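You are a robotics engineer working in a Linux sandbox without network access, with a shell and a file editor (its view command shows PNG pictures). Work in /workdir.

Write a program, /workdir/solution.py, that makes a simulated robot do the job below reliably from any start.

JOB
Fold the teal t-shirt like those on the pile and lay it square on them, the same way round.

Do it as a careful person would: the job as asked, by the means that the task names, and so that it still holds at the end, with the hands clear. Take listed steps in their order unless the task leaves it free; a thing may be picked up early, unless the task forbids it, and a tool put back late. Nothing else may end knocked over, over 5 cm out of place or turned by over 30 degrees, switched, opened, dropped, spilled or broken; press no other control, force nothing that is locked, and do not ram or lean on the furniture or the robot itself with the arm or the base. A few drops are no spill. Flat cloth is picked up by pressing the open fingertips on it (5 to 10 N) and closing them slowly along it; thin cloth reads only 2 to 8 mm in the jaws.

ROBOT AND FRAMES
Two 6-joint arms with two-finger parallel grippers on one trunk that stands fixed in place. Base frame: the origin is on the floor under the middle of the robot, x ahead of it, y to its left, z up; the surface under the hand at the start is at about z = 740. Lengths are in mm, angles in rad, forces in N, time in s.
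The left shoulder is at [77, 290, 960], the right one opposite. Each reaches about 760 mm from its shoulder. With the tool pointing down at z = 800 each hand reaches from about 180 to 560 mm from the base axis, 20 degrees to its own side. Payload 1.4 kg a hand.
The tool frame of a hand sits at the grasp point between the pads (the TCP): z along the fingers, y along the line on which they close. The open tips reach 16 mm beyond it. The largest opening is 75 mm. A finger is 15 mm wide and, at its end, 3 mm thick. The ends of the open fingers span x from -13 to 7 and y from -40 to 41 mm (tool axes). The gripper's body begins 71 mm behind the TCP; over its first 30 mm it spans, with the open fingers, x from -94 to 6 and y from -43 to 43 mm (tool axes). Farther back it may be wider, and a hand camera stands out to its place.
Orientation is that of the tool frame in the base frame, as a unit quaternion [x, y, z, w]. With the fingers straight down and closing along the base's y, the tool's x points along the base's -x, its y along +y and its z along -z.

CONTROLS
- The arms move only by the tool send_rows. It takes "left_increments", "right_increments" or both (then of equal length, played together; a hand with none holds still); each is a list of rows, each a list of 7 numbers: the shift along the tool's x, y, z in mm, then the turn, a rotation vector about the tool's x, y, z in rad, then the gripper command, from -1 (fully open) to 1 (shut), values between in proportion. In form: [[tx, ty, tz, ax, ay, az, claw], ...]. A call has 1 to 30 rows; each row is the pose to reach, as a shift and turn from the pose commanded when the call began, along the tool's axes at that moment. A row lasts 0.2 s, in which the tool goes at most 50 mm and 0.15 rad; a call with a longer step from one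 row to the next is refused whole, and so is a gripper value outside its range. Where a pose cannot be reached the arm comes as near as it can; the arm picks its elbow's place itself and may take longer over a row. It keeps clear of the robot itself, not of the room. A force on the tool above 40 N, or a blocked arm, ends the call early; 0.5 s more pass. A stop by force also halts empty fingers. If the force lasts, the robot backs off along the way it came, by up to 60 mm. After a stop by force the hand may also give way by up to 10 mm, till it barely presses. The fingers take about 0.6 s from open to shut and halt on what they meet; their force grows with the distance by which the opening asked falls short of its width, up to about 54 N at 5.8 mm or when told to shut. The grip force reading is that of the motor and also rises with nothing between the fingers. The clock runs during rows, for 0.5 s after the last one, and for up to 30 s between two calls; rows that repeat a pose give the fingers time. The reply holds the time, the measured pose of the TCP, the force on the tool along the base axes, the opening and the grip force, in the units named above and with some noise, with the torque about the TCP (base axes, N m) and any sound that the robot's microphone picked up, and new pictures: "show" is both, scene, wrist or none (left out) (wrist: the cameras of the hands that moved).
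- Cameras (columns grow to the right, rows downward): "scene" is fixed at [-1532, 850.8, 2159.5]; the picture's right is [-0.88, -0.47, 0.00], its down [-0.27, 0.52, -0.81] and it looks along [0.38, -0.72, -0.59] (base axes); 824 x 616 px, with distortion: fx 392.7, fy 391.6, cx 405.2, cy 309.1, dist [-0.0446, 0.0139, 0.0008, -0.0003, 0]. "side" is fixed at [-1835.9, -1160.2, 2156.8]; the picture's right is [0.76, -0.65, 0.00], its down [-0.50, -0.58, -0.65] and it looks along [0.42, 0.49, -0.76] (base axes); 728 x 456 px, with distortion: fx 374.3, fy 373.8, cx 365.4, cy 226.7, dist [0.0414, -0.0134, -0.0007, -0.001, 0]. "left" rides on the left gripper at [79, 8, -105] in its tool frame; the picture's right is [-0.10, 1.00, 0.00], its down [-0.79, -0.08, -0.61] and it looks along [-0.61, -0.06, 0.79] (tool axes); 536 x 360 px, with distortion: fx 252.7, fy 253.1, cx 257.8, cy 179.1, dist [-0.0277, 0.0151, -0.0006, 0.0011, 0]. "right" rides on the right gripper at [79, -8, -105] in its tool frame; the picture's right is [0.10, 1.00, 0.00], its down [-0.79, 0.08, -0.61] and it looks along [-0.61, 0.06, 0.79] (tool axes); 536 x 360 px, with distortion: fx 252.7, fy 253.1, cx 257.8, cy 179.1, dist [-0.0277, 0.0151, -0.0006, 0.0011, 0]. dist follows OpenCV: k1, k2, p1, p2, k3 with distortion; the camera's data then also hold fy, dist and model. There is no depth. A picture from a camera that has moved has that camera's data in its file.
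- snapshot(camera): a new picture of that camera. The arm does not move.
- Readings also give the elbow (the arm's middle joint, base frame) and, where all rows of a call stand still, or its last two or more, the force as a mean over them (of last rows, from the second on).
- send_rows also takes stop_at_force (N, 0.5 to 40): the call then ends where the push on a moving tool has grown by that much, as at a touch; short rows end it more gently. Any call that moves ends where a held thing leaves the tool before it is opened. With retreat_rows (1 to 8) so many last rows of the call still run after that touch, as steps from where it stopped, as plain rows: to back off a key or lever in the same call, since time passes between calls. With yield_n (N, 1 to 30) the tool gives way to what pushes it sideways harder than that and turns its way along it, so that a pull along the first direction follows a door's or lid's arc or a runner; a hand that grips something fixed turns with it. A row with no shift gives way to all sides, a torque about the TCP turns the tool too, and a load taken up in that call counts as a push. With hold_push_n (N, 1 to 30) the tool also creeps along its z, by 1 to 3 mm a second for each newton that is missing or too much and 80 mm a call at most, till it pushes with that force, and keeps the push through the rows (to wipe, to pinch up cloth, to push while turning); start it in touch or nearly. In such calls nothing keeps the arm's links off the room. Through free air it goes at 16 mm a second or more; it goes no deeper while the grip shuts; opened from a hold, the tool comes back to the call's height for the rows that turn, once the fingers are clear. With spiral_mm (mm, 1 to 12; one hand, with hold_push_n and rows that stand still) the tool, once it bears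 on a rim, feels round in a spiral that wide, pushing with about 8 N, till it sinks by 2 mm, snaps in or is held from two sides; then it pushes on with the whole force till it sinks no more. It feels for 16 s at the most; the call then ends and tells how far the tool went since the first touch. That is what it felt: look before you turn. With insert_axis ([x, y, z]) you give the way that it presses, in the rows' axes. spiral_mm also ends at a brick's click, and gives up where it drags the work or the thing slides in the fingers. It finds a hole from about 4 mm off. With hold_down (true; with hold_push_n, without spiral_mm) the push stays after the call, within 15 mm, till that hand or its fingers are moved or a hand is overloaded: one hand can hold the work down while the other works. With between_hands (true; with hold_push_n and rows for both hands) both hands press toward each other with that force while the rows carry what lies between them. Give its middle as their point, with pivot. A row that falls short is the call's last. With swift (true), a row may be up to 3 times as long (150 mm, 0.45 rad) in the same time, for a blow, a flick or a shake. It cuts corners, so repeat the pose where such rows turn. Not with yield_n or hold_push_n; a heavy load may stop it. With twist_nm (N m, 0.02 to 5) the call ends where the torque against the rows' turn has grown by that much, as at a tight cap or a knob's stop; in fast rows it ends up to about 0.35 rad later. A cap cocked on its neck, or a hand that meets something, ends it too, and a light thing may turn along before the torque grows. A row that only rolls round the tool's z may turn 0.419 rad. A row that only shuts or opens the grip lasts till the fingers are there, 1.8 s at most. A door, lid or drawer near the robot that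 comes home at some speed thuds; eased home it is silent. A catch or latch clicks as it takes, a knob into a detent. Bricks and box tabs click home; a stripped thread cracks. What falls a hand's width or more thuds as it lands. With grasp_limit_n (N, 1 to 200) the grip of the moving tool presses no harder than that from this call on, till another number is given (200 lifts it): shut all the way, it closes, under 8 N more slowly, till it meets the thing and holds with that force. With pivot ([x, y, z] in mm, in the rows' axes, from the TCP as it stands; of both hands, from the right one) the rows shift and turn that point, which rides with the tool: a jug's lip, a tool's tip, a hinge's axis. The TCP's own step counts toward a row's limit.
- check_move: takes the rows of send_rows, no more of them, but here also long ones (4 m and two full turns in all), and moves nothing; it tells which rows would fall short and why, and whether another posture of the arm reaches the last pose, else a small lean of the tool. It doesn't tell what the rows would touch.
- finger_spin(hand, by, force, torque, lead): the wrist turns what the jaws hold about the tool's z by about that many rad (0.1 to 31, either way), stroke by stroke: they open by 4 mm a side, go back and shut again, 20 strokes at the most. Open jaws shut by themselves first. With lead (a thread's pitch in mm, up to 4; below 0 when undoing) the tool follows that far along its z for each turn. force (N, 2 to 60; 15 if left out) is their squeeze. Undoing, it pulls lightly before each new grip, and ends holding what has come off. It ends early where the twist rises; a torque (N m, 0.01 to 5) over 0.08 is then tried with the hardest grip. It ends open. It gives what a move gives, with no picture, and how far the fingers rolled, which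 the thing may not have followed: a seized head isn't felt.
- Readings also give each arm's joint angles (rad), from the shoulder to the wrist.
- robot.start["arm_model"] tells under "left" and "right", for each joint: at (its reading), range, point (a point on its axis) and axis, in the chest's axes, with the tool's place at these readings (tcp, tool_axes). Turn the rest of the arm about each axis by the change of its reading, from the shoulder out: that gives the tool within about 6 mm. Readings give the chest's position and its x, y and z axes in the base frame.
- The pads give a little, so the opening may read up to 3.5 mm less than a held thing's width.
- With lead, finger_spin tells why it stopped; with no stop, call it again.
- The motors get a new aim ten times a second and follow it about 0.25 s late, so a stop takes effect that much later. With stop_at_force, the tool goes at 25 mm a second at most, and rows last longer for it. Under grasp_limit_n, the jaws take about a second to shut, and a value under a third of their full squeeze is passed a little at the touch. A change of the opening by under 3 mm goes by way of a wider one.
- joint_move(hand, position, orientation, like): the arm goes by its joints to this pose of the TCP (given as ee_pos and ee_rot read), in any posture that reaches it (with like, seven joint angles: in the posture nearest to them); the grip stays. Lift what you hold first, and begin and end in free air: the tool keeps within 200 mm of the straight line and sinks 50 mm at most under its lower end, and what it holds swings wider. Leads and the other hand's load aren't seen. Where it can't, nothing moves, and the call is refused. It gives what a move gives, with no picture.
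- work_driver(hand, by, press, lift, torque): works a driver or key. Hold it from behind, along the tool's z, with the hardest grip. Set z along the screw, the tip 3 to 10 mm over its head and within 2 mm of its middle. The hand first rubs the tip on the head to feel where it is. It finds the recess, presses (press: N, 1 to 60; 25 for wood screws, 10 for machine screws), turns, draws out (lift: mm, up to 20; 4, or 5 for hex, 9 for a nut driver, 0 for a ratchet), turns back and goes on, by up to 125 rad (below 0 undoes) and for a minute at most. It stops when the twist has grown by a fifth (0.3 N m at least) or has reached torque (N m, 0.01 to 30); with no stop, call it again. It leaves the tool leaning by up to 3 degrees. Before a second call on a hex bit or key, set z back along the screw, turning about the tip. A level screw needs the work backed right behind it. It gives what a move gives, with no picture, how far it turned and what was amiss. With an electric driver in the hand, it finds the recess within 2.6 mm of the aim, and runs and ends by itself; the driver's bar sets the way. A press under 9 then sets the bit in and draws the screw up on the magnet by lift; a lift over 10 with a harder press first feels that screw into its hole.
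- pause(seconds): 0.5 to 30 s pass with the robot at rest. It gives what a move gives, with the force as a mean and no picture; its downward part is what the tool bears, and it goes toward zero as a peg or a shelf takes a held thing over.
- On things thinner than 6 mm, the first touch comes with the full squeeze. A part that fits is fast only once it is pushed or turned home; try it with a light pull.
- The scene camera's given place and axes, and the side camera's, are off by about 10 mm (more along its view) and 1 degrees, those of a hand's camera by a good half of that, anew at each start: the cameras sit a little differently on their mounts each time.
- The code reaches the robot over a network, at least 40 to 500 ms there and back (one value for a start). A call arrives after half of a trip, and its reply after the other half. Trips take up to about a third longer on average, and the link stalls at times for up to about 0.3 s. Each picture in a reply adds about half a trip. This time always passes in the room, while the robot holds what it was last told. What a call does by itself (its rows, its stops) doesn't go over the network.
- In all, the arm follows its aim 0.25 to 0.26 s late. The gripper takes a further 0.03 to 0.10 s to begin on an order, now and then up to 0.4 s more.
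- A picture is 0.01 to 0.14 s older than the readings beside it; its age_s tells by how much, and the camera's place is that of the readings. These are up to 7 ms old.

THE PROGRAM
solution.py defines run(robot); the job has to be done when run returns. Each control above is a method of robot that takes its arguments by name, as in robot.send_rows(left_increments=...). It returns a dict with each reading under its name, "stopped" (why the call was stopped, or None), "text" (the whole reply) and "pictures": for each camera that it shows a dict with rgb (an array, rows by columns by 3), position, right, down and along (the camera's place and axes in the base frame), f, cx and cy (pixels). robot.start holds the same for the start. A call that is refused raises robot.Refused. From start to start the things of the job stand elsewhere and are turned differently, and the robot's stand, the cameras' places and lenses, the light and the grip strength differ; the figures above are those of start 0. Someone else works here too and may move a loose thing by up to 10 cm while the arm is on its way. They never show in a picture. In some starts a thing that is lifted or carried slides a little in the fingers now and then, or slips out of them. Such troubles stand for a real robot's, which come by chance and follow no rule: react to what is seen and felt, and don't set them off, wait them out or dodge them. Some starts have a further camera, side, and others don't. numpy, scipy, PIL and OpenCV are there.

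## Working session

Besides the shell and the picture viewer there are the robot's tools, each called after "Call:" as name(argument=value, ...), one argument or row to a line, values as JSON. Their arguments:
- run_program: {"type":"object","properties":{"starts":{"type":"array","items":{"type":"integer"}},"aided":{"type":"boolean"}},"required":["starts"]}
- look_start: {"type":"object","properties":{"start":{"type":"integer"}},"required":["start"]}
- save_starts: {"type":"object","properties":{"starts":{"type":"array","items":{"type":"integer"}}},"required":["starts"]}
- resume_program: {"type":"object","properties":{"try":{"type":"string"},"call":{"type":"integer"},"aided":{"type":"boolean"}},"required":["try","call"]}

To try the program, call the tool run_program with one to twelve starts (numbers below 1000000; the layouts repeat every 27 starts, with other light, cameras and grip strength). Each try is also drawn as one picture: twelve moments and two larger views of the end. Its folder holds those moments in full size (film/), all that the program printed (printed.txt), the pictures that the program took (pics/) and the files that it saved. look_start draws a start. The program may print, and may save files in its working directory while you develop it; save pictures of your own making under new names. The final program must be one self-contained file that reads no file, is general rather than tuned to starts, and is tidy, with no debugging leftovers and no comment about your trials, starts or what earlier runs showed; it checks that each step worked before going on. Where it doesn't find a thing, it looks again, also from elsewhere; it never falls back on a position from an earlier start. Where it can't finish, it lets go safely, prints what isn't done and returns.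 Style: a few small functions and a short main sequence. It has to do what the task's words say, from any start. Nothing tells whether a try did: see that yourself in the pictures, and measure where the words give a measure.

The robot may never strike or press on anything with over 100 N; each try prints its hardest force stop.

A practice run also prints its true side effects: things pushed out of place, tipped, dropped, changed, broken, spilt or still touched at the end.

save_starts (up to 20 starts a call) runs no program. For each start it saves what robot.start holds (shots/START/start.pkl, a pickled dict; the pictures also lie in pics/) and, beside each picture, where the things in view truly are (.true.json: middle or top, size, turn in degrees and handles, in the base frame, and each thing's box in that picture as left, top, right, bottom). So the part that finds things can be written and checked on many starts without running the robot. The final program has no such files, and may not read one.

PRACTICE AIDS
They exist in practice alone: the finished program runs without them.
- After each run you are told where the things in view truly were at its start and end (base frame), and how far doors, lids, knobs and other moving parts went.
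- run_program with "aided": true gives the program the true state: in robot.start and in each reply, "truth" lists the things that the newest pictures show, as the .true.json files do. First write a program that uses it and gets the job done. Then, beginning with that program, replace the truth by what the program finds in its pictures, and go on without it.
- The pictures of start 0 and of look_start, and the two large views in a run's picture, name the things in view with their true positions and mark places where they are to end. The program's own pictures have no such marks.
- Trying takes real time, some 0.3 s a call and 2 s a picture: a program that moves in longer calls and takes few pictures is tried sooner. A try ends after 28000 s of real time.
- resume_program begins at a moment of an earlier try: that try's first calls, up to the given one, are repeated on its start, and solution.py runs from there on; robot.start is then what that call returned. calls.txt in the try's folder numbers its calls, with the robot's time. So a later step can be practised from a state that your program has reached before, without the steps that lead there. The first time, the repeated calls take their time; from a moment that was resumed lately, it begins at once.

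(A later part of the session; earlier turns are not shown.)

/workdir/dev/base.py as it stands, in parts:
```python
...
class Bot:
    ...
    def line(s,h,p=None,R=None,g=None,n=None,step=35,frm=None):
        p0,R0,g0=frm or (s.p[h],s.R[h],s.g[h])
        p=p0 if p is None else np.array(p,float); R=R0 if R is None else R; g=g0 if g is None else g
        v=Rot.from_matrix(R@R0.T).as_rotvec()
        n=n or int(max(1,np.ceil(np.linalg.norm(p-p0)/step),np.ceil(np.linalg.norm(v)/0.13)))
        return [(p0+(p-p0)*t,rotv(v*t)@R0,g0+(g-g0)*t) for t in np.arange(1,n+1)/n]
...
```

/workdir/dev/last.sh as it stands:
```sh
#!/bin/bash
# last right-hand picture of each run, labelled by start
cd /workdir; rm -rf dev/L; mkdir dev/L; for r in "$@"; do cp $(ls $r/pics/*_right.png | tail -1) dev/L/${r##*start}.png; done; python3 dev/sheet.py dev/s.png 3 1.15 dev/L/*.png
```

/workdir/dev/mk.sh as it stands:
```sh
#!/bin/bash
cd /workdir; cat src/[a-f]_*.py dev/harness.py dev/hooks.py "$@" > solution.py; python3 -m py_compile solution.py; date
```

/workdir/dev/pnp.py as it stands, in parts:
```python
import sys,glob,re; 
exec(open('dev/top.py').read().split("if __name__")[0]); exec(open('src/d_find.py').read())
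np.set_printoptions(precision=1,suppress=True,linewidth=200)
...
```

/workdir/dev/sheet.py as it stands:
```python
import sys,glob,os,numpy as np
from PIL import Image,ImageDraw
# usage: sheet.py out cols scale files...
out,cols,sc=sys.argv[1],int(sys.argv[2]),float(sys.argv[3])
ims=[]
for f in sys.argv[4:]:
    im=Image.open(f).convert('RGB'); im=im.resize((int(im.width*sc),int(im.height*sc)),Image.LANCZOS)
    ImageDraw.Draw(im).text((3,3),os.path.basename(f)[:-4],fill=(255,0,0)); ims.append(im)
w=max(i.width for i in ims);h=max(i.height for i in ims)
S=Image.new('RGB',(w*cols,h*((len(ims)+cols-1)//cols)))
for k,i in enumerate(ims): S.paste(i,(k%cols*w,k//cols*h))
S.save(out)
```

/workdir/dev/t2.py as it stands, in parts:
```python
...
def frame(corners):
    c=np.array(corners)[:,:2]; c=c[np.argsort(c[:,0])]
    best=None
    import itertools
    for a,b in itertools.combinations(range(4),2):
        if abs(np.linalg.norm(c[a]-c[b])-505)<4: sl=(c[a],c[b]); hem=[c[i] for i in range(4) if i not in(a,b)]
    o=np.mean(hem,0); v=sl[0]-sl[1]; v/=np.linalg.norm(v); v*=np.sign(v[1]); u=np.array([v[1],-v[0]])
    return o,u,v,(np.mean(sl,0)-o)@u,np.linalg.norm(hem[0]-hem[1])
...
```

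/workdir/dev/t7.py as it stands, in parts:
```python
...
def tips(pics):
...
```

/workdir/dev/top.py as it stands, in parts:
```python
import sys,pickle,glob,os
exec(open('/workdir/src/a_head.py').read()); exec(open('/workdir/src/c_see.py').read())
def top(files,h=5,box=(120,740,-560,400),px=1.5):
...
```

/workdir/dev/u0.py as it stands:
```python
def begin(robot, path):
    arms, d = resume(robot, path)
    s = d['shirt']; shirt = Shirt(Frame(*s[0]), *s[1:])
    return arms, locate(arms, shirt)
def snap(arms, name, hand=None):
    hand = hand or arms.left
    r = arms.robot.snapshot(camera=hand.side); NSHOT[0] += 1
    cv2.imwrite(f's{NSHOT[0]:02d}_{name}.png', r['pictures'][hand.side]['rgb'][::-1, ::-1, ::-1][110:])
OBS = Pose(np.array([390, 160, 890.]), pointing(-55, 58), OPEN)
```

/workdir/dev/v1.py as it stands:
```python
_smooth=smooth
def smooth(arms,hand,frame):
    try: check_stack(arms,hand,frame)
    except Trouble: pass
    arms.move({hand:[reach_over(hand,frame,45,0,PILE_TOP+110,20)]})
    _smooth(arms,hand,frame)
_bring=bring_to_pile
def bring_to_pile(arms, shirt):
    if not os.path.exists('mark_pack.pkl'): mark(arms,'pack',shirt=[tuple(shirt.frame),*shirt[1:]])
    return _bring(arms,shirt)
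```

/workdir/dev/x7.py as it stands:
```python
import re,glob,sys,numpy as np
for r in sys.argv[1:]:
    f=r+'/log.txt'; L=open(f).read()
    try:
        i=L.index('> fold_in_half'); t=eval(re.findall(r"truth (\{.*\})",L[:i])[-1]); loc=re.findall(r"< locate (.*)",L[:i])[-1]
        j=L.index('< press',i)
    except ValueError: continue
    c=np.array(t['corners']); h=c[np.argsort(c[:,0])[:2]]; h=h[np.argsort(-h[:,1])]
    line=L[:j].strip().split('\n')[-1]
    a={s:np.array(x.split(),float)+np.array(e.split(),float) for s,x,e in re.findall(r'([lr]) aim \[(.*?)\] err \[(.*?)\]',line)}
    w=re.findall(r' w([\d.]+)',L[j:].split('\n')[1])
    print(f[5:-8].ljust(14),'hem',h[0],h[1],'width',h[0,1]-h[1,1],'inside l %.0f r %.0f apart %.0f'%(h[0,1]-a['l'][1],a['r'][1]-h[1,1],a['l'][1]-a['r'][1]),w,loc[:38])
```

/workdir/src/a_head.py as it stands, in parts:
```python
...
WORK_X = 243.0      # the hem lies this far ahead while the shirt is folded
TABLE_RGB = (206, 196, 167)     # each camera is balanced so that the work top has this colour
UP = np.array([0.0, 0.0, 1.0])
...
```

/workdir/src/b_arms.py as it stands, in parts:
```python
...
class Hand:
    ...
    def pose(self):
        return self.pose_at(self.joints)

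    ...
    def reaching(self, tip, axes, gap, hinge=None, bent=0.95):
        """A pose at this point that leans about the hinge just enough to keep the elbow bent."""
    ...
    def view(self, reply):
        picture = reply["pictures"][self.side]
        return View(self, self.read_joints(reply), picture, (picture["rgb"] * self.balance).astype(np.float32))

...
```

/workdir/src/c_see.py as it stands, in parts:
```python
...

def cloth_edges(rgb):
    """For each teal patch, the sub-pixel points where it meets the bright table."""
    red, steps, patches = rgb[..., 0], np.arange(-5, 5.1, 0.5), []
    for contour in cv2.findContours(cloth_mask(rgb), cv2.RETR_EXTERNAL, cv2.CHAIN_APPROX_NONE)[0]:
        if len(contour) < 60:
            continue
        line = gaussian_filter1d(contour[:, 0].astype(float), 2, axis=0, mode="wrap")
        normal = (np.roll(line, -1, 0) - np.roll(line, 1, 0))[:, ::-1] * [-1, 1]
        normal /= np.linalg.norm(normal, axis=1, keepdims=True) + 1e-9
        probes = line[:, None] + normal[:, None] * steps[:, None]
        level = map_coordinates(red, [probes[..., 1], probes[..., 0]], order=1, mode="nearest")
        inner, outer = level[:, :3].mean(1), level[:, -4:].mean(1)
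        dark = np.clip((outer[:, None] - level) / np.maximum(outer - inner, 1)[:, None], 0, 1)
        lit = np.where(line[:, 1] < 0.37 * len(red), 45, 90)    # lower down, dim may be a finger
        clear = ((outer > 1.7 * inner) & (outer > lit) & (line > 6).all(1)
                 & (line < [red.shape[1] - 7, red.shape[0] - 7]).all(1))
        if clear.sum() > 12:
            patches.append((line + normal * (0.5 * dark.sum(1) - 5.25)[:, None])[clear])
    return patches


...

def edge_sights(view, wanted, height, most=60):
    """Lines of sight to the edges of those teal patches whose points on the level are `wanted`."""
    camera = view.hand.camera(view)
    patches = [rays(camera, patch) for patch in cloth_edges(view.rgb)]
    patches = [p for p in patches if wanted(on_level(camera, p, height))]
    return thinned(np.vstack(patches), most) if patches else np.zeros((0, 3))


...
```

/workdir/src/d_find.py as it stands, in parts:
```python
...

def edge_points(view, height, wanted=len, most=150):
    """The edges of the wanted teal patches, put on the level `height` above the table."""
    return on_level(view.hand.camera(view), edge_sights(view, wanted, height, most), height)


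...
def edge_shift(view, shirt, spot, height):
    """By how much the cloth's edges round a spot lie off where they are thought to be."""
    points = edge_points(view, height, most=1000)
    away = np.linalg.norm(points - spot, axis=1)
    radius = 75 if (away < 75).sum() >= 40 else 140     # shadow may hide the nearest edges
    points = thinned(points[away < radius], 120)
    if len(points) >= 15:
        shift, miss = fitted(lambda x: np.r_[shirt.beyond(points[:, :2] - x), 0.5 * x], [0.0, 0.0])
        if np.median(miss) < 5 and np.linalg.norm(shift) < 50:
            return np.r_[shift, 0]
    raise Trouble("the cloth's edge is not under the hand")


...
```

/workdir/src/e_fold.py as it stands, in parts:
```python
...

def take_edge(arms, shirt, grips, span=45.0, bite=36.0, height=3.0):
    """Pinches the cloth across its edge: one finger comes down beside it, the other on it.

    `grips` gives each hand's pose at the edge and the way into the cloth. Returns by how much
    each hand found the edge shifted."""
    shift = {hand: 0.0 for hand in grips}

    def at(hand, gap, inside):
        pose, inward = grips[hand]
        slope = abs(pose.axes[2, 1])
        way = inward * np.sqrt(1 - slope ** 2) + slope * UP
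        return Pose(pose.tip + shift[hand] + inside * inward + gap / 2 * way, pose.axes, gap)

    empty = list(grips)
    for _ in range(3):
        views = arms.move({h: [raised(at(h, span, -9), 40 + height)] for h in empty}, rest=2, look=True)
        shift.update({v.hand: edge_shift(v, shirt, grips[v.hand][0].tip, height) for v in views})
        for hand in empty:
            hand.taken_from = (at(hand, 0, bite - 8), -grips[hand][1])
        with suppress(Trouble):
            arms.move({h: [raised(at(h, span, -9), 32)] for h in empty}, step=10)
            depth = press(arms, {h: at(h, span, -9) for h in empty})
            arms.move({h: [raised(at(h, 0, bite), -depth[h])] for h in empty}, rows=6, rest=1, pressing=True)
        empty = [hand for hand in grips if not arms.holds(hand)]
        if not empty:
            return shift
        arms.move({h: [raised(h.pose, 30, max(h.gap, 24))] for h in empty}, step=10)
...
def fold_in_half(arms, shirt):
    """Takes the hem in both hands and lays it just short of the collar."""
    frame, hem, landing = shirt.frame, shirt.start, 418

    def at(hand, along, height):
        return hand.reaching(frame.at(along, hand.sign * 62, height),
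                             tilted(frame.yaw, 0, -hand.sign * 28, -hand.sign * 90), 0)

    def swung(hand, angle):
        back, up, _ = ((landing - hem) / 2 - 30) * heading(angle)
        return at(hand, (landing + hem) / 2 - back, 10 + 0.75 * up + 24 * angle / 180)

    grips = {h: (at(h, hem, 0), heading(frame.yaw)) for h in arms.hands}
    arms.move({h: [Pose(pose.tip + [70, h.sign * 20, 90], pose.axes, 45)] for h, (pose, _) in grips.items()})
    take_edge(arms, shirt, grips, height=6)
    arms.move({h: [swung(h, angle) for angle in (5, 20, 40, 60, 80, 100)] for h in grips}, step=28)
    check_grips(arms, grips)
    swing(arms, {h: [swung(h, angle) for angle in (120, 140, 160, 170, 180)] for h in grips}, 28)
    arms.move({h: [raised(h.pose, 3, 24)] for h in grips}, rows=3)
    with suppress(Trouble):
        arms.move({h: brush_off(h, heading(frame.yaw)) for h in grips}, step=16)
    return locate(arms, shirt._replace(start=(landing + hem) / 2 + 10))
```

```bash
cd /workdir && cp -r src dev/src_044 && python3 - <<'EOF'
import re
def sub(f,a,b):
    s=open(f).read(); assert s.count(a)==1,(f,a,s.count(a)); open(f,'w').write(s.replace(a,b))
sub('src/c_see.py','''def cloth_edges(rgb):
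    """For each teal patch, the sub-pixel points where it meets the bright table."""''','''def cloth_edges(rgb, shaded):
    """For each teal patch, the sub-pixel points where it meets the bright table, and if asked
    the rougher ones where it meets a shadow."""''')
sub('src/c_see.py','''        lit = np.where(line[:, 1] < 0.37 * len(red), 45, 90)    # lower down, dim may be a finger
        clear = ((outer > 1.7 * inner) & (outer > lit) & (line > 6).all(1)
                 & (line < [red.shape[1] - 7, red.shape[0] - 7]).all(1))
        if clear.sum() > 12:
            patches.append((line + normal * (0.5 * dark.sum(1) - 5.25)[:, None])[clear])
''','''        upper = line[:, 1] < 0.37 * len(red)        # lower down, what is dim may be a finger
        lit = (outer > 1.7 * inner) & (outer > np.where(upper, 45, 90))
        clear = ((lit | (upper & shaded)) & (line > 6).all(1)
                 & (line < [red.shape[1] - 7, red.shape[0] - 7]).all(1))
        if clear.sum() > 12:
            patches.append((line + normal * (lit * (0.5 * dark.sum(1) - 5.25))[:, None])[clear])
''')
sub('src/c_see.py','def edge_sights(view, wanted, height, most=60):','def edge_sights(view, wanted, height, most=60, shaded=False):')
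sub('src/c_see.py','for patch in cloth_edges(view.rgb)]','for patch in cloth_edges(view.rgb, shaded)]')
sub('src/d_find.py','def edge_points(view, height, wanted=len, most=150):','def edge_points(view, height, wanted=len, most=150, shaded=False):')
sub('src/d_find.py','edge_sights(view, wanted, height, most), height)','edge_sights(view, wanted, height, most, shaded), height)')
sub('src/d_find.py','points = edge_points(view, height, most=1000)','points = edge_points(view, height, most=1000, shaded=True)')
EOF
grep -n -A30 '> fold_in_half' runs/043_start50/log.txt | cut -c1-260; grep -n -A22 '> fold_in_half' runs/033_start50/log.txt | cut -c1-260
```

```text
144:> fold_in_half
145-[49] send_rows t=109.8 real 2 l:[284.8, 91.7, 837.3] F[1.5, -0.8, -0.8] w44.8 r:[281.0, -113.1, 843.2] F[1.6, 0.1, -0.4] w45.3
146-       fold_in_half l aim [293.4  69.3 830. ] err [-8.7  9.8 -5.4] r aim [292.1 -94.7 830. ] err [-9.9 -9.6 -4.3]
147-> take_edge
148-[50] send_rows t=111.5 real 2 l:[234.2, 68.7, 793.4] F[0.5, 0.4, 1.2] w44.8 r:[229.3, -89.0, 799.6] F[0.2, -0.8, 0.5] w45.3
149-       take_edge l aim [236.9  49.1 786. ] err [-2.8  3.1 -3.1] r aim [235.6 -74.9 786. ] err [-3.2 -4.7 -3.9] apart 149 5.8 5.9
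150-    fit edge_shift ['[  6.  -10.5]', 'miss[2.7 4.9 6.2]']
151-    fit edge_shift ['[-2.5 18.3]', 'miss[2.1 3.3 9.2]']
152-[51] send_rows t=113.1 real 2 l:[243.1, 57.1, 781.8] F[-0.5, 1.8, 0.9] w44.8 r:[230.3, -68.4, 789.0] F[-1.3, -0.6, 0.9] w45.3
153-       take_edge l aim [242.9  38.6 772. ] err [-0.4  2.1 -0.7] r aim [233.2 -56.5 772. ] err [ 0.1 -2.7 -1. ] apart 122 5.8 5.9
154-> press
155-[52] send_rows t=115.0 real 12 l:[242.6, 56.2, 756.0] F[-0.3, 2.2, 7.2] w45.0 r:[228.4, -68.3, 763.2] F[-1.1, -2.4, 8.9] w45.4
156-       press l aim [242.9  38.6 742. ] err [-0.3  0.9  3.9] r aim [233.2 -56.5 742. ] err [-1.2 -1.7  3.7] apart 122 5.8 5.9
157-< press {'l': -2.0, 'r': -2.0}
158-[53] send_rows t=117.2 real 19 l:[260.6, 53.7, 756.9] F[-3.7, 2.7, 6.6] w2.8 r:[246.5, -65.5, 763.4] F[-4.4, -3.5, 8.1] w3.7
159-       take_edge l aim [265.4  38.4 742. ] err [-5.5 -1.   4. ] r aim [255.7 -56.8 742. ] err [-6.2  1.   3.6] apart 121 5.8 5.9
160-< take_edge {'l': '[  6.  -10.5   0. ]', 'r': '[-2.5 18.3  0. ]'}
161-[54] send_rows t=120.7 real 31 l:[451.2, 54.5, 901.4] F[-3.6, 0.1, -0.8] w2.8 r:[451.9, -84.8, 906.7] F[-3.1, 0.9, -0.6] w3.7
162-       fold_in_half l aim [451.7  47.  888.1] err [ 0.9 -4.3  2.3] r aim [450.4 -77.  888.1] err [1.8 2.8 1.5] apart 147 5.8 5.9
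163-[55] send_rows t=123.3 real 26 l:[580.1, 54.7, 779.4] F[-4.1, -0.4, -0.8] w2.8 r:[575.6, -88.5, 782.4] F[-3.6, 0.8, 0.2] w3.7
164-       swing l aim [591.3  45.6 774. ] err [-6.5 -3.8 -0.4] r aim [590.  -78.4 774. ] err [-12.6   3.4  -8.5] apart 150 5.9 5.9
165-[56] send_rows t=124.7 real 14 l:[584.9, 58.4, 780.9] F[-3.1, -0.3, -0.4] w23.3 r:[583.0, -90.1, 789.0] F[-2.0, -0.1, -0.9] w24.1
166-       fold_in_half l aim [591.3  45.6 777. ] err [-2.1  0.4 -2.5] r aim [590.  -78.4 777. ] err [-5.3  1.5 -5.1] apart 150 5.9 5.9
167-[57] send_rows t=126.7 real 17 l:[611.3, 58.9, 816.1] F[-0.1, -0.7, -1.7] w23.3 r:[614.8, -91.8, 836.0] F[0.2, 0.1, -1.9] w24.1
168-       fold_in_half l aim [621.3  45.2 827. ] err [ -4.4   0.9 -13.9] r aim [620.  -78.7 827. ] err [-1.3  2.  -7.4] apart 152 5.9 5.9
169-> locate
170-[58] send_rows t=131.3 real 6 l:[376.2, 297.6, 934.5] F[0.2, 0.3, -1.2] w74.9 r:[466.1, -62.0, 975.1] F[-0.2, -0.7, -1.9] w74.9
171-       locate r aim [474.5 -60.3 970. ] err [-2.1  1.4 -9.2] l aim [380. 300. 920.] err [-3.1  0.8 -2.9]
172-    fit locate ['[204.8  -9.    0.1 195.1 218.9]', 'miss[ 1.7  5.9 11.7]']
173-    truth {'centre': [526.0, -19.0, 752.0], 'corners': [[434.0, -112.0, 747.0], [629.0, -122.0, 748.0], [633.0, 76.0, 745.0], [435.0, 76.0, 767.0]], 'top_z': 783.0}
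174-    pile [281.0, -312.0, 792.0] -93.0
127:> fold_in_half
128-[45] send_rows t=115.9 real 2 l:[293.9, 85.3, 838.1] F[1.0, -0.6, -0.4] w45.3 r:[294.7, -110.2, 844.5] F[2.7, -0.4, 0.1] w44.9
129-       fold_in_half l aim [297.6  66.8 830. ] err [-1.9  4.9 -3.4] r aim [299.7 -97.2 830. ] err [-3.5 -3.3 -2.2]
130-> take_edge
131-[46] send_rows t=117.6 real 4 l:[235.4, 69.2, 791.1] F[-0.1, 0.6, 1.7] w45.3 r:[237.0, -88.5, 800.8] F[0.4, -0.8, 1.4] w44.9
132-       take_edge l aim [241.1  47.  786. ] err [-6.   6.9 -6.7] r aim [243.2 -77.  786. ] err [-4.3 -3.  -2.7] apart 149 5.8 5.9
133-    fit edge_shift ['[ 1.4 -6.1]', 'miss[2.1 4.6 6.2]']
134-    fit edge_shift ['[-8. 32.]', 'miss[ 1.8  4.  16. ]']
135-[47] send_rows t=119.5 real 5 l:[236.3, 64.5, 777.8] F[-1.2, 2.0, 0.1] w45.3 r:[229.6, -56.1, 787.5] F[-1.2, -2.2, 1.1] w44.9
136-       take_edge l aim [242.4  40.8 772. ] err [-6.5  7.5 -5.9] r aim [235.2 -44.9 772. ] err [-2.3 -2.1 -1.4] apart 112 5.8 5.9
137-> press
138-[48] send_rows t=121.5 real 23 l:[237.7, 64.8, 755.9] F[-2.9, 4.6, 13.7] w44.7 r:[228.5, -57.4, 763.2] F[-2.3, -5.9, 14.2] w44.8
139-       press l aim [242.4  40.8 742. ] err [-4.5  7.7  2.5] r aim [235.2 -44.9 742. ] err [-3.5 -3.4  3.9] apart 112 5.8 5.9
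140-< press {'l': -2.0, 'r': -2.0}
141-[49] send_rows t=123.7 real 40 l:[258.3, 64.5, 756.7] F[-4.2, 6.6, 10.5] w2.6 r:[247.3, -56.0, 763.5] F[-2.9, -6.4, 9.9] w4.0
142-       take_edge l aim [264.9  41.2 742. ] err [-7.   7.9  3. ] r aim [257.7 -44.6 742. ] err [-8.  -2.   4.2] apart 111 5.8 5.9
143-< take_edge {'l': '[ 1.4 -6.1  0. ]', 'r': '[-8. 32.  0.]'}
144-[50] send_rows t=127.4 real 67 l:[456.7, 58.3, 900.0] F[-3.0, 0.1, -1.1] w2.6 r:[460.3, -79.4, 904.7] F[-2.0, 0.7, -0.6] w4.0
145-       fold_in_half l aim [454.6  50.6 887.3] err [ 3.7 -5.1  1.5] r aim [456.7 -73.4 887.3] err [3.9 5.1 1.4] apart 147 5.8 5.9
146-[51] send_rows t=130.5 real 64 l:[582.8, 62.0, 781.8] F[-3.9, 0.6, 0.6] w2.6 r:[589.7, -77.9, 794.3] F[-0.4, 1.2, 0.7] w4.0
147-       swing l aim [593.3  52.9 774. ] err [-6.2 -3.9  1.6] r aim [595.4 -71.  774. ] err [-2.9  6.7  4.6] apart 150 5.9 5.9
148-[52] send_rows t=132.1 real 29 l:[587.3, 65.3, 784.6] F[-3.3, 0.0, -0.5] w23.6 r:[592.5, -81.4, 795.4] F[-2.2, -0.5, 0.5] w24.6
149-       fold_in_half l aim [593.3  52.9 777. ] err [-1.4 -1.1  1.6] r aim [595.4 -71.  777. ] err [-0.2  3.3  2.9] apart 150 5.9 5.9
```

```bash
cd /workdir && cat dev/dry.py; ls dev; ls runs/050_start1038/pics | head -60
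```

```text
# kinematic dry run of the motions on all layouts, with ideal perception
import pickle,sys,json,glob
src=''.join(open(f).read() for f in sorted(glob.glob('/workdir/src/[a-f]_*.py')))+open('/workdir/dev/harness.py').read()+''.join(open(f).read() for f in sys.argv[1:])
exec(src)
st=pickle.load(open('/workdir/shots/0/start.pkl','rb'))
def layout(k):
    T={}
    for f in glob.glob(f'/workdir/shots/{k}/**/*.true.json',recursive=True):
        j=json.load(open(f))
        for t in (j if isinstance(j,list) else j.get('things',[])): T.setdefault(t['name'],[]).append(t)
    c=np.array(T['teal t-shirt'][0]['corners'])[:,:2]; h=c[np.argsort(c[:,0])[:2]]; h=h[np.argsort(h[:,1])]; d=h[1]-h[0]
    p=max(T['folded teal t-shirt'],key=lambda t:t['centre'][2])
    return Frame(*(h.mean(0)-[2,0]),np.degrees(np.arctan2(-d[0],d[1]))),Frame(p['centre'][0]-2,p['centre'][1],p['yaw']+90)
NOTES={}
def note(what,val,low=True):
    f=sys._getframe(2)
    while f.f_code.co_name in('move','<dictcomp>','command_','send'): f=f.f_back
    key=(what,f.f_code.co_name,f.f_lineno-0)
    NOTES[key]=(min if low else max)(NOTES.get(key,val),val)
_cmd=Hand.command
def command_(self,pose):
    j,e=self.solve(pose)
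    if j[2]<0.9 and os.environ.get("E"): note('elbow',round(float(j[2]),2))
    if e>8: note('miss',round(e),False)
    if e>4 and os.environ.get('V'): print('  ',self.side,pose.tip.round(),j.round(2).tolist(),round(e))
    r=_cmd(self,pose)
    a=apart(A.left,A.left.joints,A.right,A.right.joints)
    if a[0]<160 and min(a[1:])<5: note('apart',a[0])
    return r
Hand.command=command_
Arms.fell_short=False; Arms.send=lambda self,paths,*a:[setattr(h,'sent',p[-1][:2]) for h,p in paths.items()]
Arms.views=lambda self,hands:[View(h,None,None,None) for h in hands]
Arms.push=lambda s,h:7; Arms.holds=lambda s,h:True
edge_shift=lambda *a:np.zeros(3)
_press=press
find_pile=lambda arms,s:(look_down(arms,arms.right,Frame(380,-390,0)),look_down(arms,arms.right,PILE),(arms.right,PILE))[2]
def press(arms,poses,*a):
    if sys._getframe(1).f_code.co_name=="take_edge":
        for h,p in poses.items():
            w=sys._getframe(1).f_locals["grips"][h][1]; y=p.axes[:,1]*np.sign(p.axes[:,1]@w); print(" %s(%d,%d)%+.0f/%.0f"%(h.side[0],p.tip[0],p.tip[1],np.degrees(np.arcsin(y[2])),np.degrees(np.arccos(-p.axes[2,2]))),end="")
    return _press(arms,poses,*a)
log=lambda *a,**k:None
def print(*a,**k):
    import builtins; builtins.print(*a,**k)
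def edge_points(view,height,wanted=None,most=0):
    p=np.array([PILE.at(*q) for q in FOLDED]); return np.vstack([p+t*(np.roll(p,1,0)-p) for t in np.linspace(0,1,8)])
def locate(arms,s):
    if not s.spread: s=s._replace(width=195,frame=s.frame._replace(x=min(s.frame.x,228)) if s.start>100 else s.frame)
    overview(arms,s); return s
fit_pile=lambda p,g:(PILE,999)
def check_stack(arms,hand,pile): look_down(arms,hand,pile)
def survey(arms):
    global A; A=arms
    for x, y, yaw, lean in ((330, 150, 0, 0), (390, 240, 45, 0), (420, 270, 90, 10)):
        arms.move({h: [h.reaching([x, h.sign * y + 40, 935.0], pointing(-h.sign * yaw, lean), OPEN)] for h in arms.hands})
    return Shirt(SH)
class Rb: start=st
import os
mark=lambda *a,**k:None
for k in eval(os.environ.get('K','range(27)')):
    SH,PILE=layout(k); NOTES.clear(); which=lambda r:k
    try: main(Rb); r=''
    except Trouble as t: r=t
    print(k,np.array(SH).round(),np.array(PILE).round(),r,' '.join(f'{a[0]}:{a[1]}:{a[2]}={v}' for a,v in NOTES.items()))
L
all0.png
all10.png
all20.png
base.py
beam.py
brief.sh
c2.py
c3.py
c4.py
c5.py
c6.py
c7.py
c8.py
c9.py
cal.pkl
cal2.pkl
caltest.py
col.py
dry.py
e1.py
e2.py
ends.py
final.sh
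final_034.py
final_044.py
geo.py
geo2.py
geo3.py
harness.py
hooks.py
kin.py
last.sh
list.py
m1.py
m2.py
m3.py
m4.py
mk.sh
old_e_fold.py
old_f_stack.py
p1.py
pnp.py
pr.py
prof.py
r1.py
reach.py
reach2.py
replay.py
s.png
sheet.py
sl.py
src_032
src_034
src_044
sweep.pkl
sweep.py
t.png
t1.py
t10.py
t11.py
t12.py
t13.py
t14.py
t15.py
t2.py
t3.py
t4.py
t5.py
t6.py
t7.py
t8.py
t9.py
top.py
u0.py
u1.py
u2.py
u3.py
u4.py
u5.py
v1.py
v2.py
vis.py
x1.py
x2.py
x3.py
x4.py
x5.py
x6.py
x7.py
000_left.json
000_left.png
000_right.json
000_right.png
000_scene.json
000_scene.png
000_side.json
000_side.png
001_left.json
001_left.png
001_right.json
001_right.png
002_left.json
002_left.png
002_right.json
002_right.png
003_left.json
003_left.png
003_right.json
003_right.png
007_left.json
007_left.png
017_right.json
017_right.png
031_left.json
031_left.png
031_right.json
031_right.png
032_left.json
032_left.png
032_right.json
032_right.png
035_right.json
035_right.png
046_left.json
046_left.png
060_left.json
060_left.png
060_right.json
060_right.png
062_left.json
062_left.png
062_right.json
062_right.png
064_left.json
064_left.png
064_right.json
064_right.png
071_right.json
071_right.png
077_right.json
077_right.png
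091_left.json
091_left.png
091_right.json
091_right.png
093_left.json
093_left.png
093_right.json
093_right.png
```

```bash
cd /workdir && python3 - <<'EOF'
def sub(f,a,b):
    s=open(f).read(); assert s.count(a)==1,(f,a,s.count(a)); open(f,'w').write(s.replace(a,b))
sub('src/e_fold.py','''def take_edge(''','''def crowding(tips):
    """By how much the fingertips of two hands side by side lack the room that the grippers need."""
    return max(0.0, HAND_ROOM - sum(hand.sign * tip[1] for hand, tip in tips.items())) if len(tips) == 2 else 0.0


def take_edge(''')
sub('src/e_fold.py','''        for hand in empty:
            hand.taken_from =''','''        lacking = crowding({h: at(h, 0, 0).tip for h in grips})
        for hand in empty:
            shift[hand][1] += hand.sign * lacking / len(empty)
            hand.taken_from =''')
sub('src/e_fold.py','''    frame, hem, landing = shirt.frame, shirt.start, 418

    def at(hand, along, height):
        return hand.reaching(frame.at(along, hand.sign * 62, height),''','''    frame, hem, landing, apart = shirt.frame, shirt.start, 418, 124

    def at(hand, along, height):
        return hand.reaching(frame.at(along, hand.sign * apart / 2, height),''')
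sub('src/e_fold.py','''    take_edge(arms, shirt, grips, height=6)
''','''    take_edge(arms, shirt, grips, height=6)
    apart = np.linalg.norm(arms.left.pose.tip - arms.right.pose.tip)
''')
sub('src/a_head.py','''TABLE_RGB =''','''HAND_ROOM = 108.0   # least distance between the two hands' fingertips
TABLE_RGB =''')
EOF
K="[0,10,12,19]" python3 dev/dry.py; cat dev/ends.py
```

```text
 l(262,-85)+3/10 r(555,-206)+9/11 r(271,102)+3/8 l(575,191)+11/16 l(256,70)-0/28 r(256,-54)-0/28 r(307,-82)+5/110 [205.  70.  -6.] [ 408. -393.   18.]  
 l(260,-65)+3/10 r(566,-148)+11/17 r(271,102)+3/8 l(575,191)+11/16 l(256,70)-0/28 r(256,-54)-0/28 r(469,-74)+5/1110 [204.  86.   1.] [ 337. -372.  -24.]  
 l(296,-134)-1/4 r(612,-122)+9/28 r(271,102)+3/8 l(575,191)+11/16 l(256,70)-0/28 r(256,-54)-0/28 r(386,-82)+5/1112 [221.   1.  19.] [ 415. -407.    5.]  
 l(291,-83)+3/6 r(607,-71)+12/31 r(271,102)+3/8 l(575,191)+11/16 l(256,70)-0/28 r(256,-54)-0/28 r(365,3)+5/1119 [216.  52.  19.] [ 292. -314.  -13.]  
# measures of the end state: ends.py runs/0xx_start*
import sys,re,numpy as np,glob,json
for r in sys.argv[1:]:
    k=int(r.split('start')[1])%27; L=open(r+'/log.txt').read()
    T=[t for f in glob.glob(f'/workdir/shots/{k}/**/*.true.json',recursive=True) for j in [json.load(open(f))] for t in (j if isinstance(j,list) else j.get('things',[])) if t['name'].startswith('folded')]
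    p=max(T,key=lambda t:t['centre'][2]); a=np.radians(p['yaw']+90); A=np.array([[np.cos(a),np.sin(a)],[-np.sin(a),np.cos(a)]])
    m=re.findall(r"truth (\{.*\})",L); w=re.findall(r"< locate \['\[(.*?)\]', \[\], ([\d.]+), ([\d.]+)",L)
    if not m or 'check_stack' not in L: print(r[5:],'-'); continue
    for mm in re.findall(r"truth (\{.*\})",L[L.index('> check_stack'):]):
     t=eval(mm); c=(np.array(t['corners'])[:,:2]-p['centre'][:2])@A.T; z=np.array(t['corners'])[:,2]; o=np.argsort(np.arctan2(c[:,1],c[:,0])); c,z=c[o],z[o]
     d=c[1]+c[2]-c[0]-c[3]; e=c[2]+c[3]-c[0]-c[1]
     print(r[5:],'pileyaw',p['yaw']+90,'w',w[-1][1],'ctr',(A@(np.array(t['centre'][:2])-p['centre'][:2])).round(),t['centre'][2],'corners',*[f'({x:.0f},{y:.0f},{h-802:.0f})' for (x,y),h in zip(c,z)],'yaw %.0f/%.0f'%(np.degrees(np.arctan2(d[1],d[0])),np.degrees(np.arctan2(-e[0],e[1]))),'top',t['top_z']-802)
```

```bash
cd /workdir && sed -i 's/np.linalg.norm(shift) < 50:/np.linalg.norm(shift) < 60:/' src/d_find.py && dev/mk.sh dev/u0.py dev/v1.py && nproc
```

```text
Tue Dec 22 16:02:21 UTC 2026
2
```

Call:
run_program(
  starts=[1038,46,10,1012,48,19,50,1006],
  aided=true,
)

```text
start 1038: the program ran to its end; ended at 210 s after 84 calls; force stops 0; side effects: none; picture: runs/057_start1038/film.png
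truly, at the start (base frame, mm): teal t-shirt middle [443.0, 75.0, 742.0]; folded teal t-shirt middle [417.0, -407.0, 792.0], turned -85.0 degrees; folded teal t-shirt middle [430.0, -403.0, 771.0], turned -83.0 degrees; folded teal t-shirt middle [423.0, -400.0, 750.0], turned -86.0 degrees
truly, at the end (base frame, mm): teal t-shirt middle [421.0, -411.0, 813.0]; folded teal t-shirt middle [418.0, -413.0, 792.0], turned -85.0 degrees; folded teal t-shirt middle [430.0, -403.0, 771.0], turned -83.0 degrees; folded teal t-shirt middle [423.0, -400.0, 750.0], turned -86.0 degrees

start 46: the program ran to its end; ended at 208 s after 83 calls; force stops 0; side effects: none; picture: runs/057_start46/film.png
truly, at the start (base frame, mm): teal t-shirt middle [438.0, 126.0, 742.0]; folded teal t-shirt middle [294.0, -314.0, 792.0], turned -103.0 degrees; folded teal t-shirt middle [303.0, -325.0, 771.0], turned -102.0 degrees; folded teal t-shirt middle [298.0, -316.0, 750.0], turned -104.0 degrees
truly, at the end (base frame, mm): teal t-shirt middle [281.0, -327.0, 814.0]; folded teal t-shirt middle [307.0, -310.0, 792.0], turned -103.0 degrees; folded teal t-shirt middle [307.0, -297.0, 771.0], turned -112.0 degrees; folded teal t-shirt middle [294.0, -322.0, 750.0], turned -101.0 degrees

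start 10: the program ran to its end; ended at 236 s after 93 calls; force stops 0; side effects: none; picture: runs/057_start10/film.png
truly, at the start (base frame, mm): teal t-shirt middle [437.0, 91.0, 742.0]; folded teal t-shirt middle [339.0, -372.0, 792.0], turned -114.0 degrees; folded teal t-shirt middle [346.0, -375.0, 771.0], turned -113.0 degrees; folded teal t-shirt middle [342.0, -366.0, 750.0], turned -116.0 degrees
truly, at the end (base frame, mm): teal t-shirt middle [333.0, -366.0, 814.0]; folded teal t-shirt middle [353.0, -363.0, 792.0], turned -117.0 degrees; folded teal t-shirt middle [356.0, -351.0, 771.0], turned -126.0 degrees; folded teal t-shirt middle [338.0, -371.0, 750.0], turned -112.0 degrees

start 1012: the program ran to its end; ended at 209 s after 91 calls; force stops 0; side effects: none; picture: runs/057_start1012/film.png
truly, at the start (base frame, mm): teal t-shirt middle [424.0, 61.0, 742.0]; folded teal t-shirt middle [365.0, -415.0, 792.0], turned -122.0 degrees; folded teal t-shirt middle [370.0, -418.0, 771.0], turned -121.0 degrees; folded teal t-shirt middle [367.0, -410.0, 750.0], turned -124.0 degrees
truly, at the end (base frame, mm): teal t-shirt middle [362.0, -411.0, 815.0]; folded teal t-shirt middle [362.0, -421.0, 792.0], turned -123.0 degrees; folded teal t-shirt middle [370.0, -418.0, 771.0], turned -121.0 degrees; folded teal t-shirt middle [367.0, -410.0, 750.0], turned -124.0 degrees

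start 48: the program ran to its end; ended at 221 s after 90 calls; force stops 0; side effects: none; picture: runs/057_start48/film.png
truly, at the start (base frame, mm): teal t-shirt middle [464.0, -8.0, 742.0]; folded teal t-shirt middle [451.0, -473.0, 792.0], turned -107.0 degrees; folded teal t-shirt middle [459.0, -481.0, 771.0], turned -106.0 degrees; folded teal t-shirt middle [454.0, -472.0, 750.0], turned -109.0 degrees
truly, at the end (base frame, mm): teal t-shirt middle [443.0, -480.0, 817.0]; folded teal t-shirt middle [450.0, -481.0, 792.0], turned -108.0 degrees; folded teal t-shirt middle [459.0, -481.0, 771.0], turned -106.0 degrees; folded teal t-shirt middle [454.0, -472.0, 750.0], turned -109.0 degrees

start 19: the program ran to its end; ended at 195 s after 84 calls; force stops 0; side effects: none; picture: runs/057_start19/film.png
truly, at the start (base frame, mm): teal t-shirt middle [438.0, 126.0, 742.0]; folded teal t-shirt middle [294.0, -314.0, 792.0], turned -103.0 degrees; folded teal t-shirt middle [303.0, -325.0, 771.0], turned -102.0 degrees; folded teal t-shirt middle [298.0, -316.0, 750.0], turned -104.0 degrees
truly, at the end (base frame, mm): teal t-shirt middle [294.0, -320.0, 815.0]; folded teal t-shirt middle [292.0, -323.0, 792.0], turned -102.0 degrees; folded teal t-shirt middle [303.0, -325.0, 771.0], turned -102.0 degrees; folded teal t-shirt middle [298.0, -316.0, 750.0], turned -104.0 degrees

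start 50: the program ran to its end; ended at 210 s after 84 calls; force stops 0; side effects: none; picture: runs/057_start50/film.png
truly, at the start (base frame, mm): teal t-shirt middle [437.0, 130.0, 742.0]; folded teal t-shirt middle [281.0, -312.0, 792.0], turned -93.0 degrees; folded teal t-shirt middle [292.0, -317.0, 771.0], turned -92.0 degrees; folded teal t-shirt middle [286.0, -313.0, 750.0], turned -95.0 degrees
truly, at the end (base frame, mm): teal t-shirt middle [288.0, -313.0, 815.0]; folded teal t-shirt middle [282.0, -317.0, 792.0], turned -94.0 degrees; folded teal t-shirt middle [292.0, -317.0, 771.0], turned -92.0 degrees; folded teal t-shirt middle [286.0, -313.0, 750.0], turned -95.0 degrees

start 1006: the program ran to its end; ended at 209 s after 79 calls; force stops 0; side effects: none; picture: runs/057_start1006/film.png
truly, at the start (base frame, mm): teal t-shirt middle [455.0, 62.0, 742.0]; folded teal t-shirt middle [353.0, -419.0, 792.0], turned -72.0 degrees; folded teal t-shirt middle [364.0, -417.0, 771.0], turned -71.0 degrees; folded teal t-shirt middle [357.0, -412.0, 750.0], turned -74.0 degrees
truly, at the end (base frame, mm): teal t-shirt middle [355.0, -423.0, 814.0]; folded teal t-shirt middle [361.0, -414.0, 792.0], turned -73.0 degrees; folded teal t-shirt middle [360.0, -394.0, 771.0], turned -81.0 degrees; folded teal t-shirt middle [355.0, -418.0, 750.0], turned -71.0 degrees
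```

```bash
cd /workdir && cp dev/final_044.py solution.py; python3 dev/x7.py runs/057_*; python3 dev/ends.py runs/057_*; cat runs/057_*/printed.txt; for r in runs/057_*; do grep -A14 '> fold_in_half' $r/log.txt | grep -B1 -A3 '< press' | grep send_rows | cut -c1-200; done; dev/last.sh runs/057_*
```

```text
057_start10    hem [243.  71. 742.] [227. -83. 742.] width 154.0 inside l 30 r 13 apart 111 ['3.0', '3.3'] ['[212.9 -17.5  -0.1]', [], 194.0, 22.
057_start1006  hem [238.  85. 746.] [224. -72. 753.] width 157.0 inside l 30 r 17 apart 110 ['3.2', '3.0'] ['[212.5  -8.   -0. ]', [], 188.3, 14.
057_start1012  hem [233.  77. 746.] [223. -76. 744.] width 153.0 inside l 22 r 22 apart 109 ['3.8', '3.6'] ['[209.   -9.4  -0.4]', [], 189.0, 16.
057_start1038  hem [234.  76. 747.] [223. -79. 753.] width 155.0 inside l 23 r 20 apart 111 ['2.3', '2.8'] ['[207.7 -21.7   1.8]', [], 188.8, 20.
057_start19    hem [231.  81. 753.] [219. -73. 749.] width 154.0 inside l 31 r 14 apart 110 ['3.3', '4.5'] ['[205.1 -12.6   0.3]', [], 190.0, 19.
057_start46    hem [233.  77. 747.] [219. -69. 752.] width 146.0 inside l 25 r 8 apart 113 ['2.7', '3.2'] ['[204.4 -15.8   0.1]', [], 184.7, 21.
057_start48    hem [227.  75. 742.] [237. -88. 742.] width 163.0 inside l 24 r 29 apart 110 ['3.6', '3.0'] ['[220.1   1.9   1.3]', [], 178.4, 6.6
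057_start50    hem [235.  69. 754.] [220. -75. 755.] width 144.0 inside l 12 r 22 apart 110 ['3.4', '2.9'] ['[203.3   3.7  -2.8]', [], 198.4, 21.
057_start10 pileyaw -24.0 w 192.2 ctr [-8.  3.] 814.0 corners (-95,-98,13) (91,-87,19) (79,116,1) (-99,98,17) yaw 5/2 top 37.0
057_start10 pileyaw -24.0 w 192.2 ctr [-8.  3.] 814.0 corners (-96,-99,9) (92,-88,19) (79,116,1) (-99,98,17) yaw 4/2 top 34.0
057_start1006 pileyaw 18.0 w 193.5 ctr [ 1. -3.] 815.0 corners (-94,-97,30) (89,-101,3) (98,100,16) (-89,86,23) yaw 2/-2 top 45.0
057_start1006 pileyaw 18.0 w 193.5 ctr [ 1. -4.] 814.0 corners (-98,-100,18) (99,-92,24) (98,100,17) (-89,86,24) yaw 3/-1 top 38.0
057_start1012 pileyaw -32.0 w 189.8 ctr [-5.  5.] 816.0 corners (-103,-64,38) (78,-101,10) (101,91,12) (-79,99,7) yaw -7/-7 top 53.0
057_start1012 pileyaw -32.0 w 189.8 ctr [-5.  2.] 815.0 corners (-107,-78,29) (77,-105,7) (101,90,8) (-79,99,9) yaw -6/-8 top 37.0
057_start1038 pileyaw 5.0 w 198.2 ctr [ 4. -2.] 815.0 corners (-87,-97,37) (77,-112,6) (88,109,-9) (-86,95,22) yaw -0/-2 top 53.0
057_start1038 pileyaw 5.0 w 198.2 ctr [ 4. -4.] 813.0 corners (-95,-102,24) (103,-104,23) (88,109,-9) (-86,95,22) yaw 2/1 top 39.0
057_start19 pileyaw -13.0 w 197.2 ctr [ 2. -3.] 816.0 corners (-94,-95,43) (78,-111,6) (88,108,-3) (-89,85,13) yaw 1/-2 top 53.0
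057_start19 pileyaw -13.0 w 197.2 ctr [ 1. -6.] 815.0 corners (-99,-106,19) (101,-106,14) (87,107,-2) (-83,91,11) yaw 3/-0 top 40.0
057_start46 pileyaw -13.0 w 194.0 ctr [-7. -5.] 816.0 corners (-95,-94,30) (79,-101,0) (72,109,4) (-98,87,21) yaw 2/1 top 54.0
057_start46 pileyaw -13.0 w 194.0 ctr [-10. -16.] 814.0 corners (-99,-106,8) (99,-102,6) (66,99,8) (-106,71,25) yaw 5/6 top 39.0
057_start48 pileyaw -17.0 w 182.2 ctr [-5. -7.] 818.0 corners (-101,-86,37) (77,-103,18) (111,67,34) (-85,83,13) yaw -5/-8 top 51.0
057_start48 pileyaw -17.0 w 182.2 ctr [-6. -9.] 817.0 corners (-105,-94,16) (78,-104,16) (109,63,38) (-87,81,13) yaw -4/-8 top 45.0
057_start50 pileyaw -3.0 w 193.5 ctr [7. 1.] 815.0 corners (-85,-86,23) (103,-98,32) (111,99,-2) (-71,102,15) yaw -2/-3 top 44.0
057_start50 pileyaw -3.0 w 193.5 ctr [7. 0.] 815.0 corners (-88,-87,25) (101,-104,19) (111,99,-2) (-72,101,17) yaw -3/-4 top 37.0
[59] send_rows t=138.0 real 28 l:[265.4, 31.4, 769.0] F[-2.8, 0.8, 2.0] w3.0 r:[263.3, -69.0, 761.6] F[-3.4, -0.6, 4.2] w3.3
[47] send_rows t=114.9 real 26 l:[258.6, 46.9, 766.9] F[-3.6, 1.0, 4.8] w3.2 r:[256.8, -44.9, 766.3] F[-3.2, -0.9, 5.7] w3.0
[58] send_rows t=119.7 real 36 l:[259.7, 57.8, 760.0] F[-3.0, 1.1, 3.4] w3.8 r:[255.0, -54.1, 766.1] F[-2.2, -1.1, 5.6] w3.6
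[51] send_rows t=113.2 real 26 l:[256.7, 53.5, 763.0] F[-2.5, 0.7, 3.4] w2.3 r:[258.3, -53.9, 763.2] F[-2.7, -1.5, 4.6] w2.8
[50] send_rows t=106.9 real 24 l:[249.4, 40.0, 768.8] F[-3.5, 1.8, 6.7] w3.3 r:[250.3, -59.1, 759.5] F[-4.3, -1.8, 6.5] w4.5
[50] send_rows t=114.8 real 32 l:[251.9, 40.6, 769.5] F[-2.3, 1.7, 4.3] w2.7 r:[252.7, -59.7, 759.9] F[-2.1, -0.9, 2.7] w3.2
[56] send_rows t=126.1 real 30 l:[256.1, 47.1, 764.3] F[-3.3, 1.5, 4.6] w3.6 r:[264.2, -47.8, 769.0] F[-3.1, -1.7, 4.6] w3.0
[51] send_rows t=115.2 real 26 l:[262.1, 64.9, 756.1] F[-3.3, 1.6, 4.4] w3.4 r:[249.8, -56.5, 763.7] F[-4.1, -1.9, 6.2] w2.9
```

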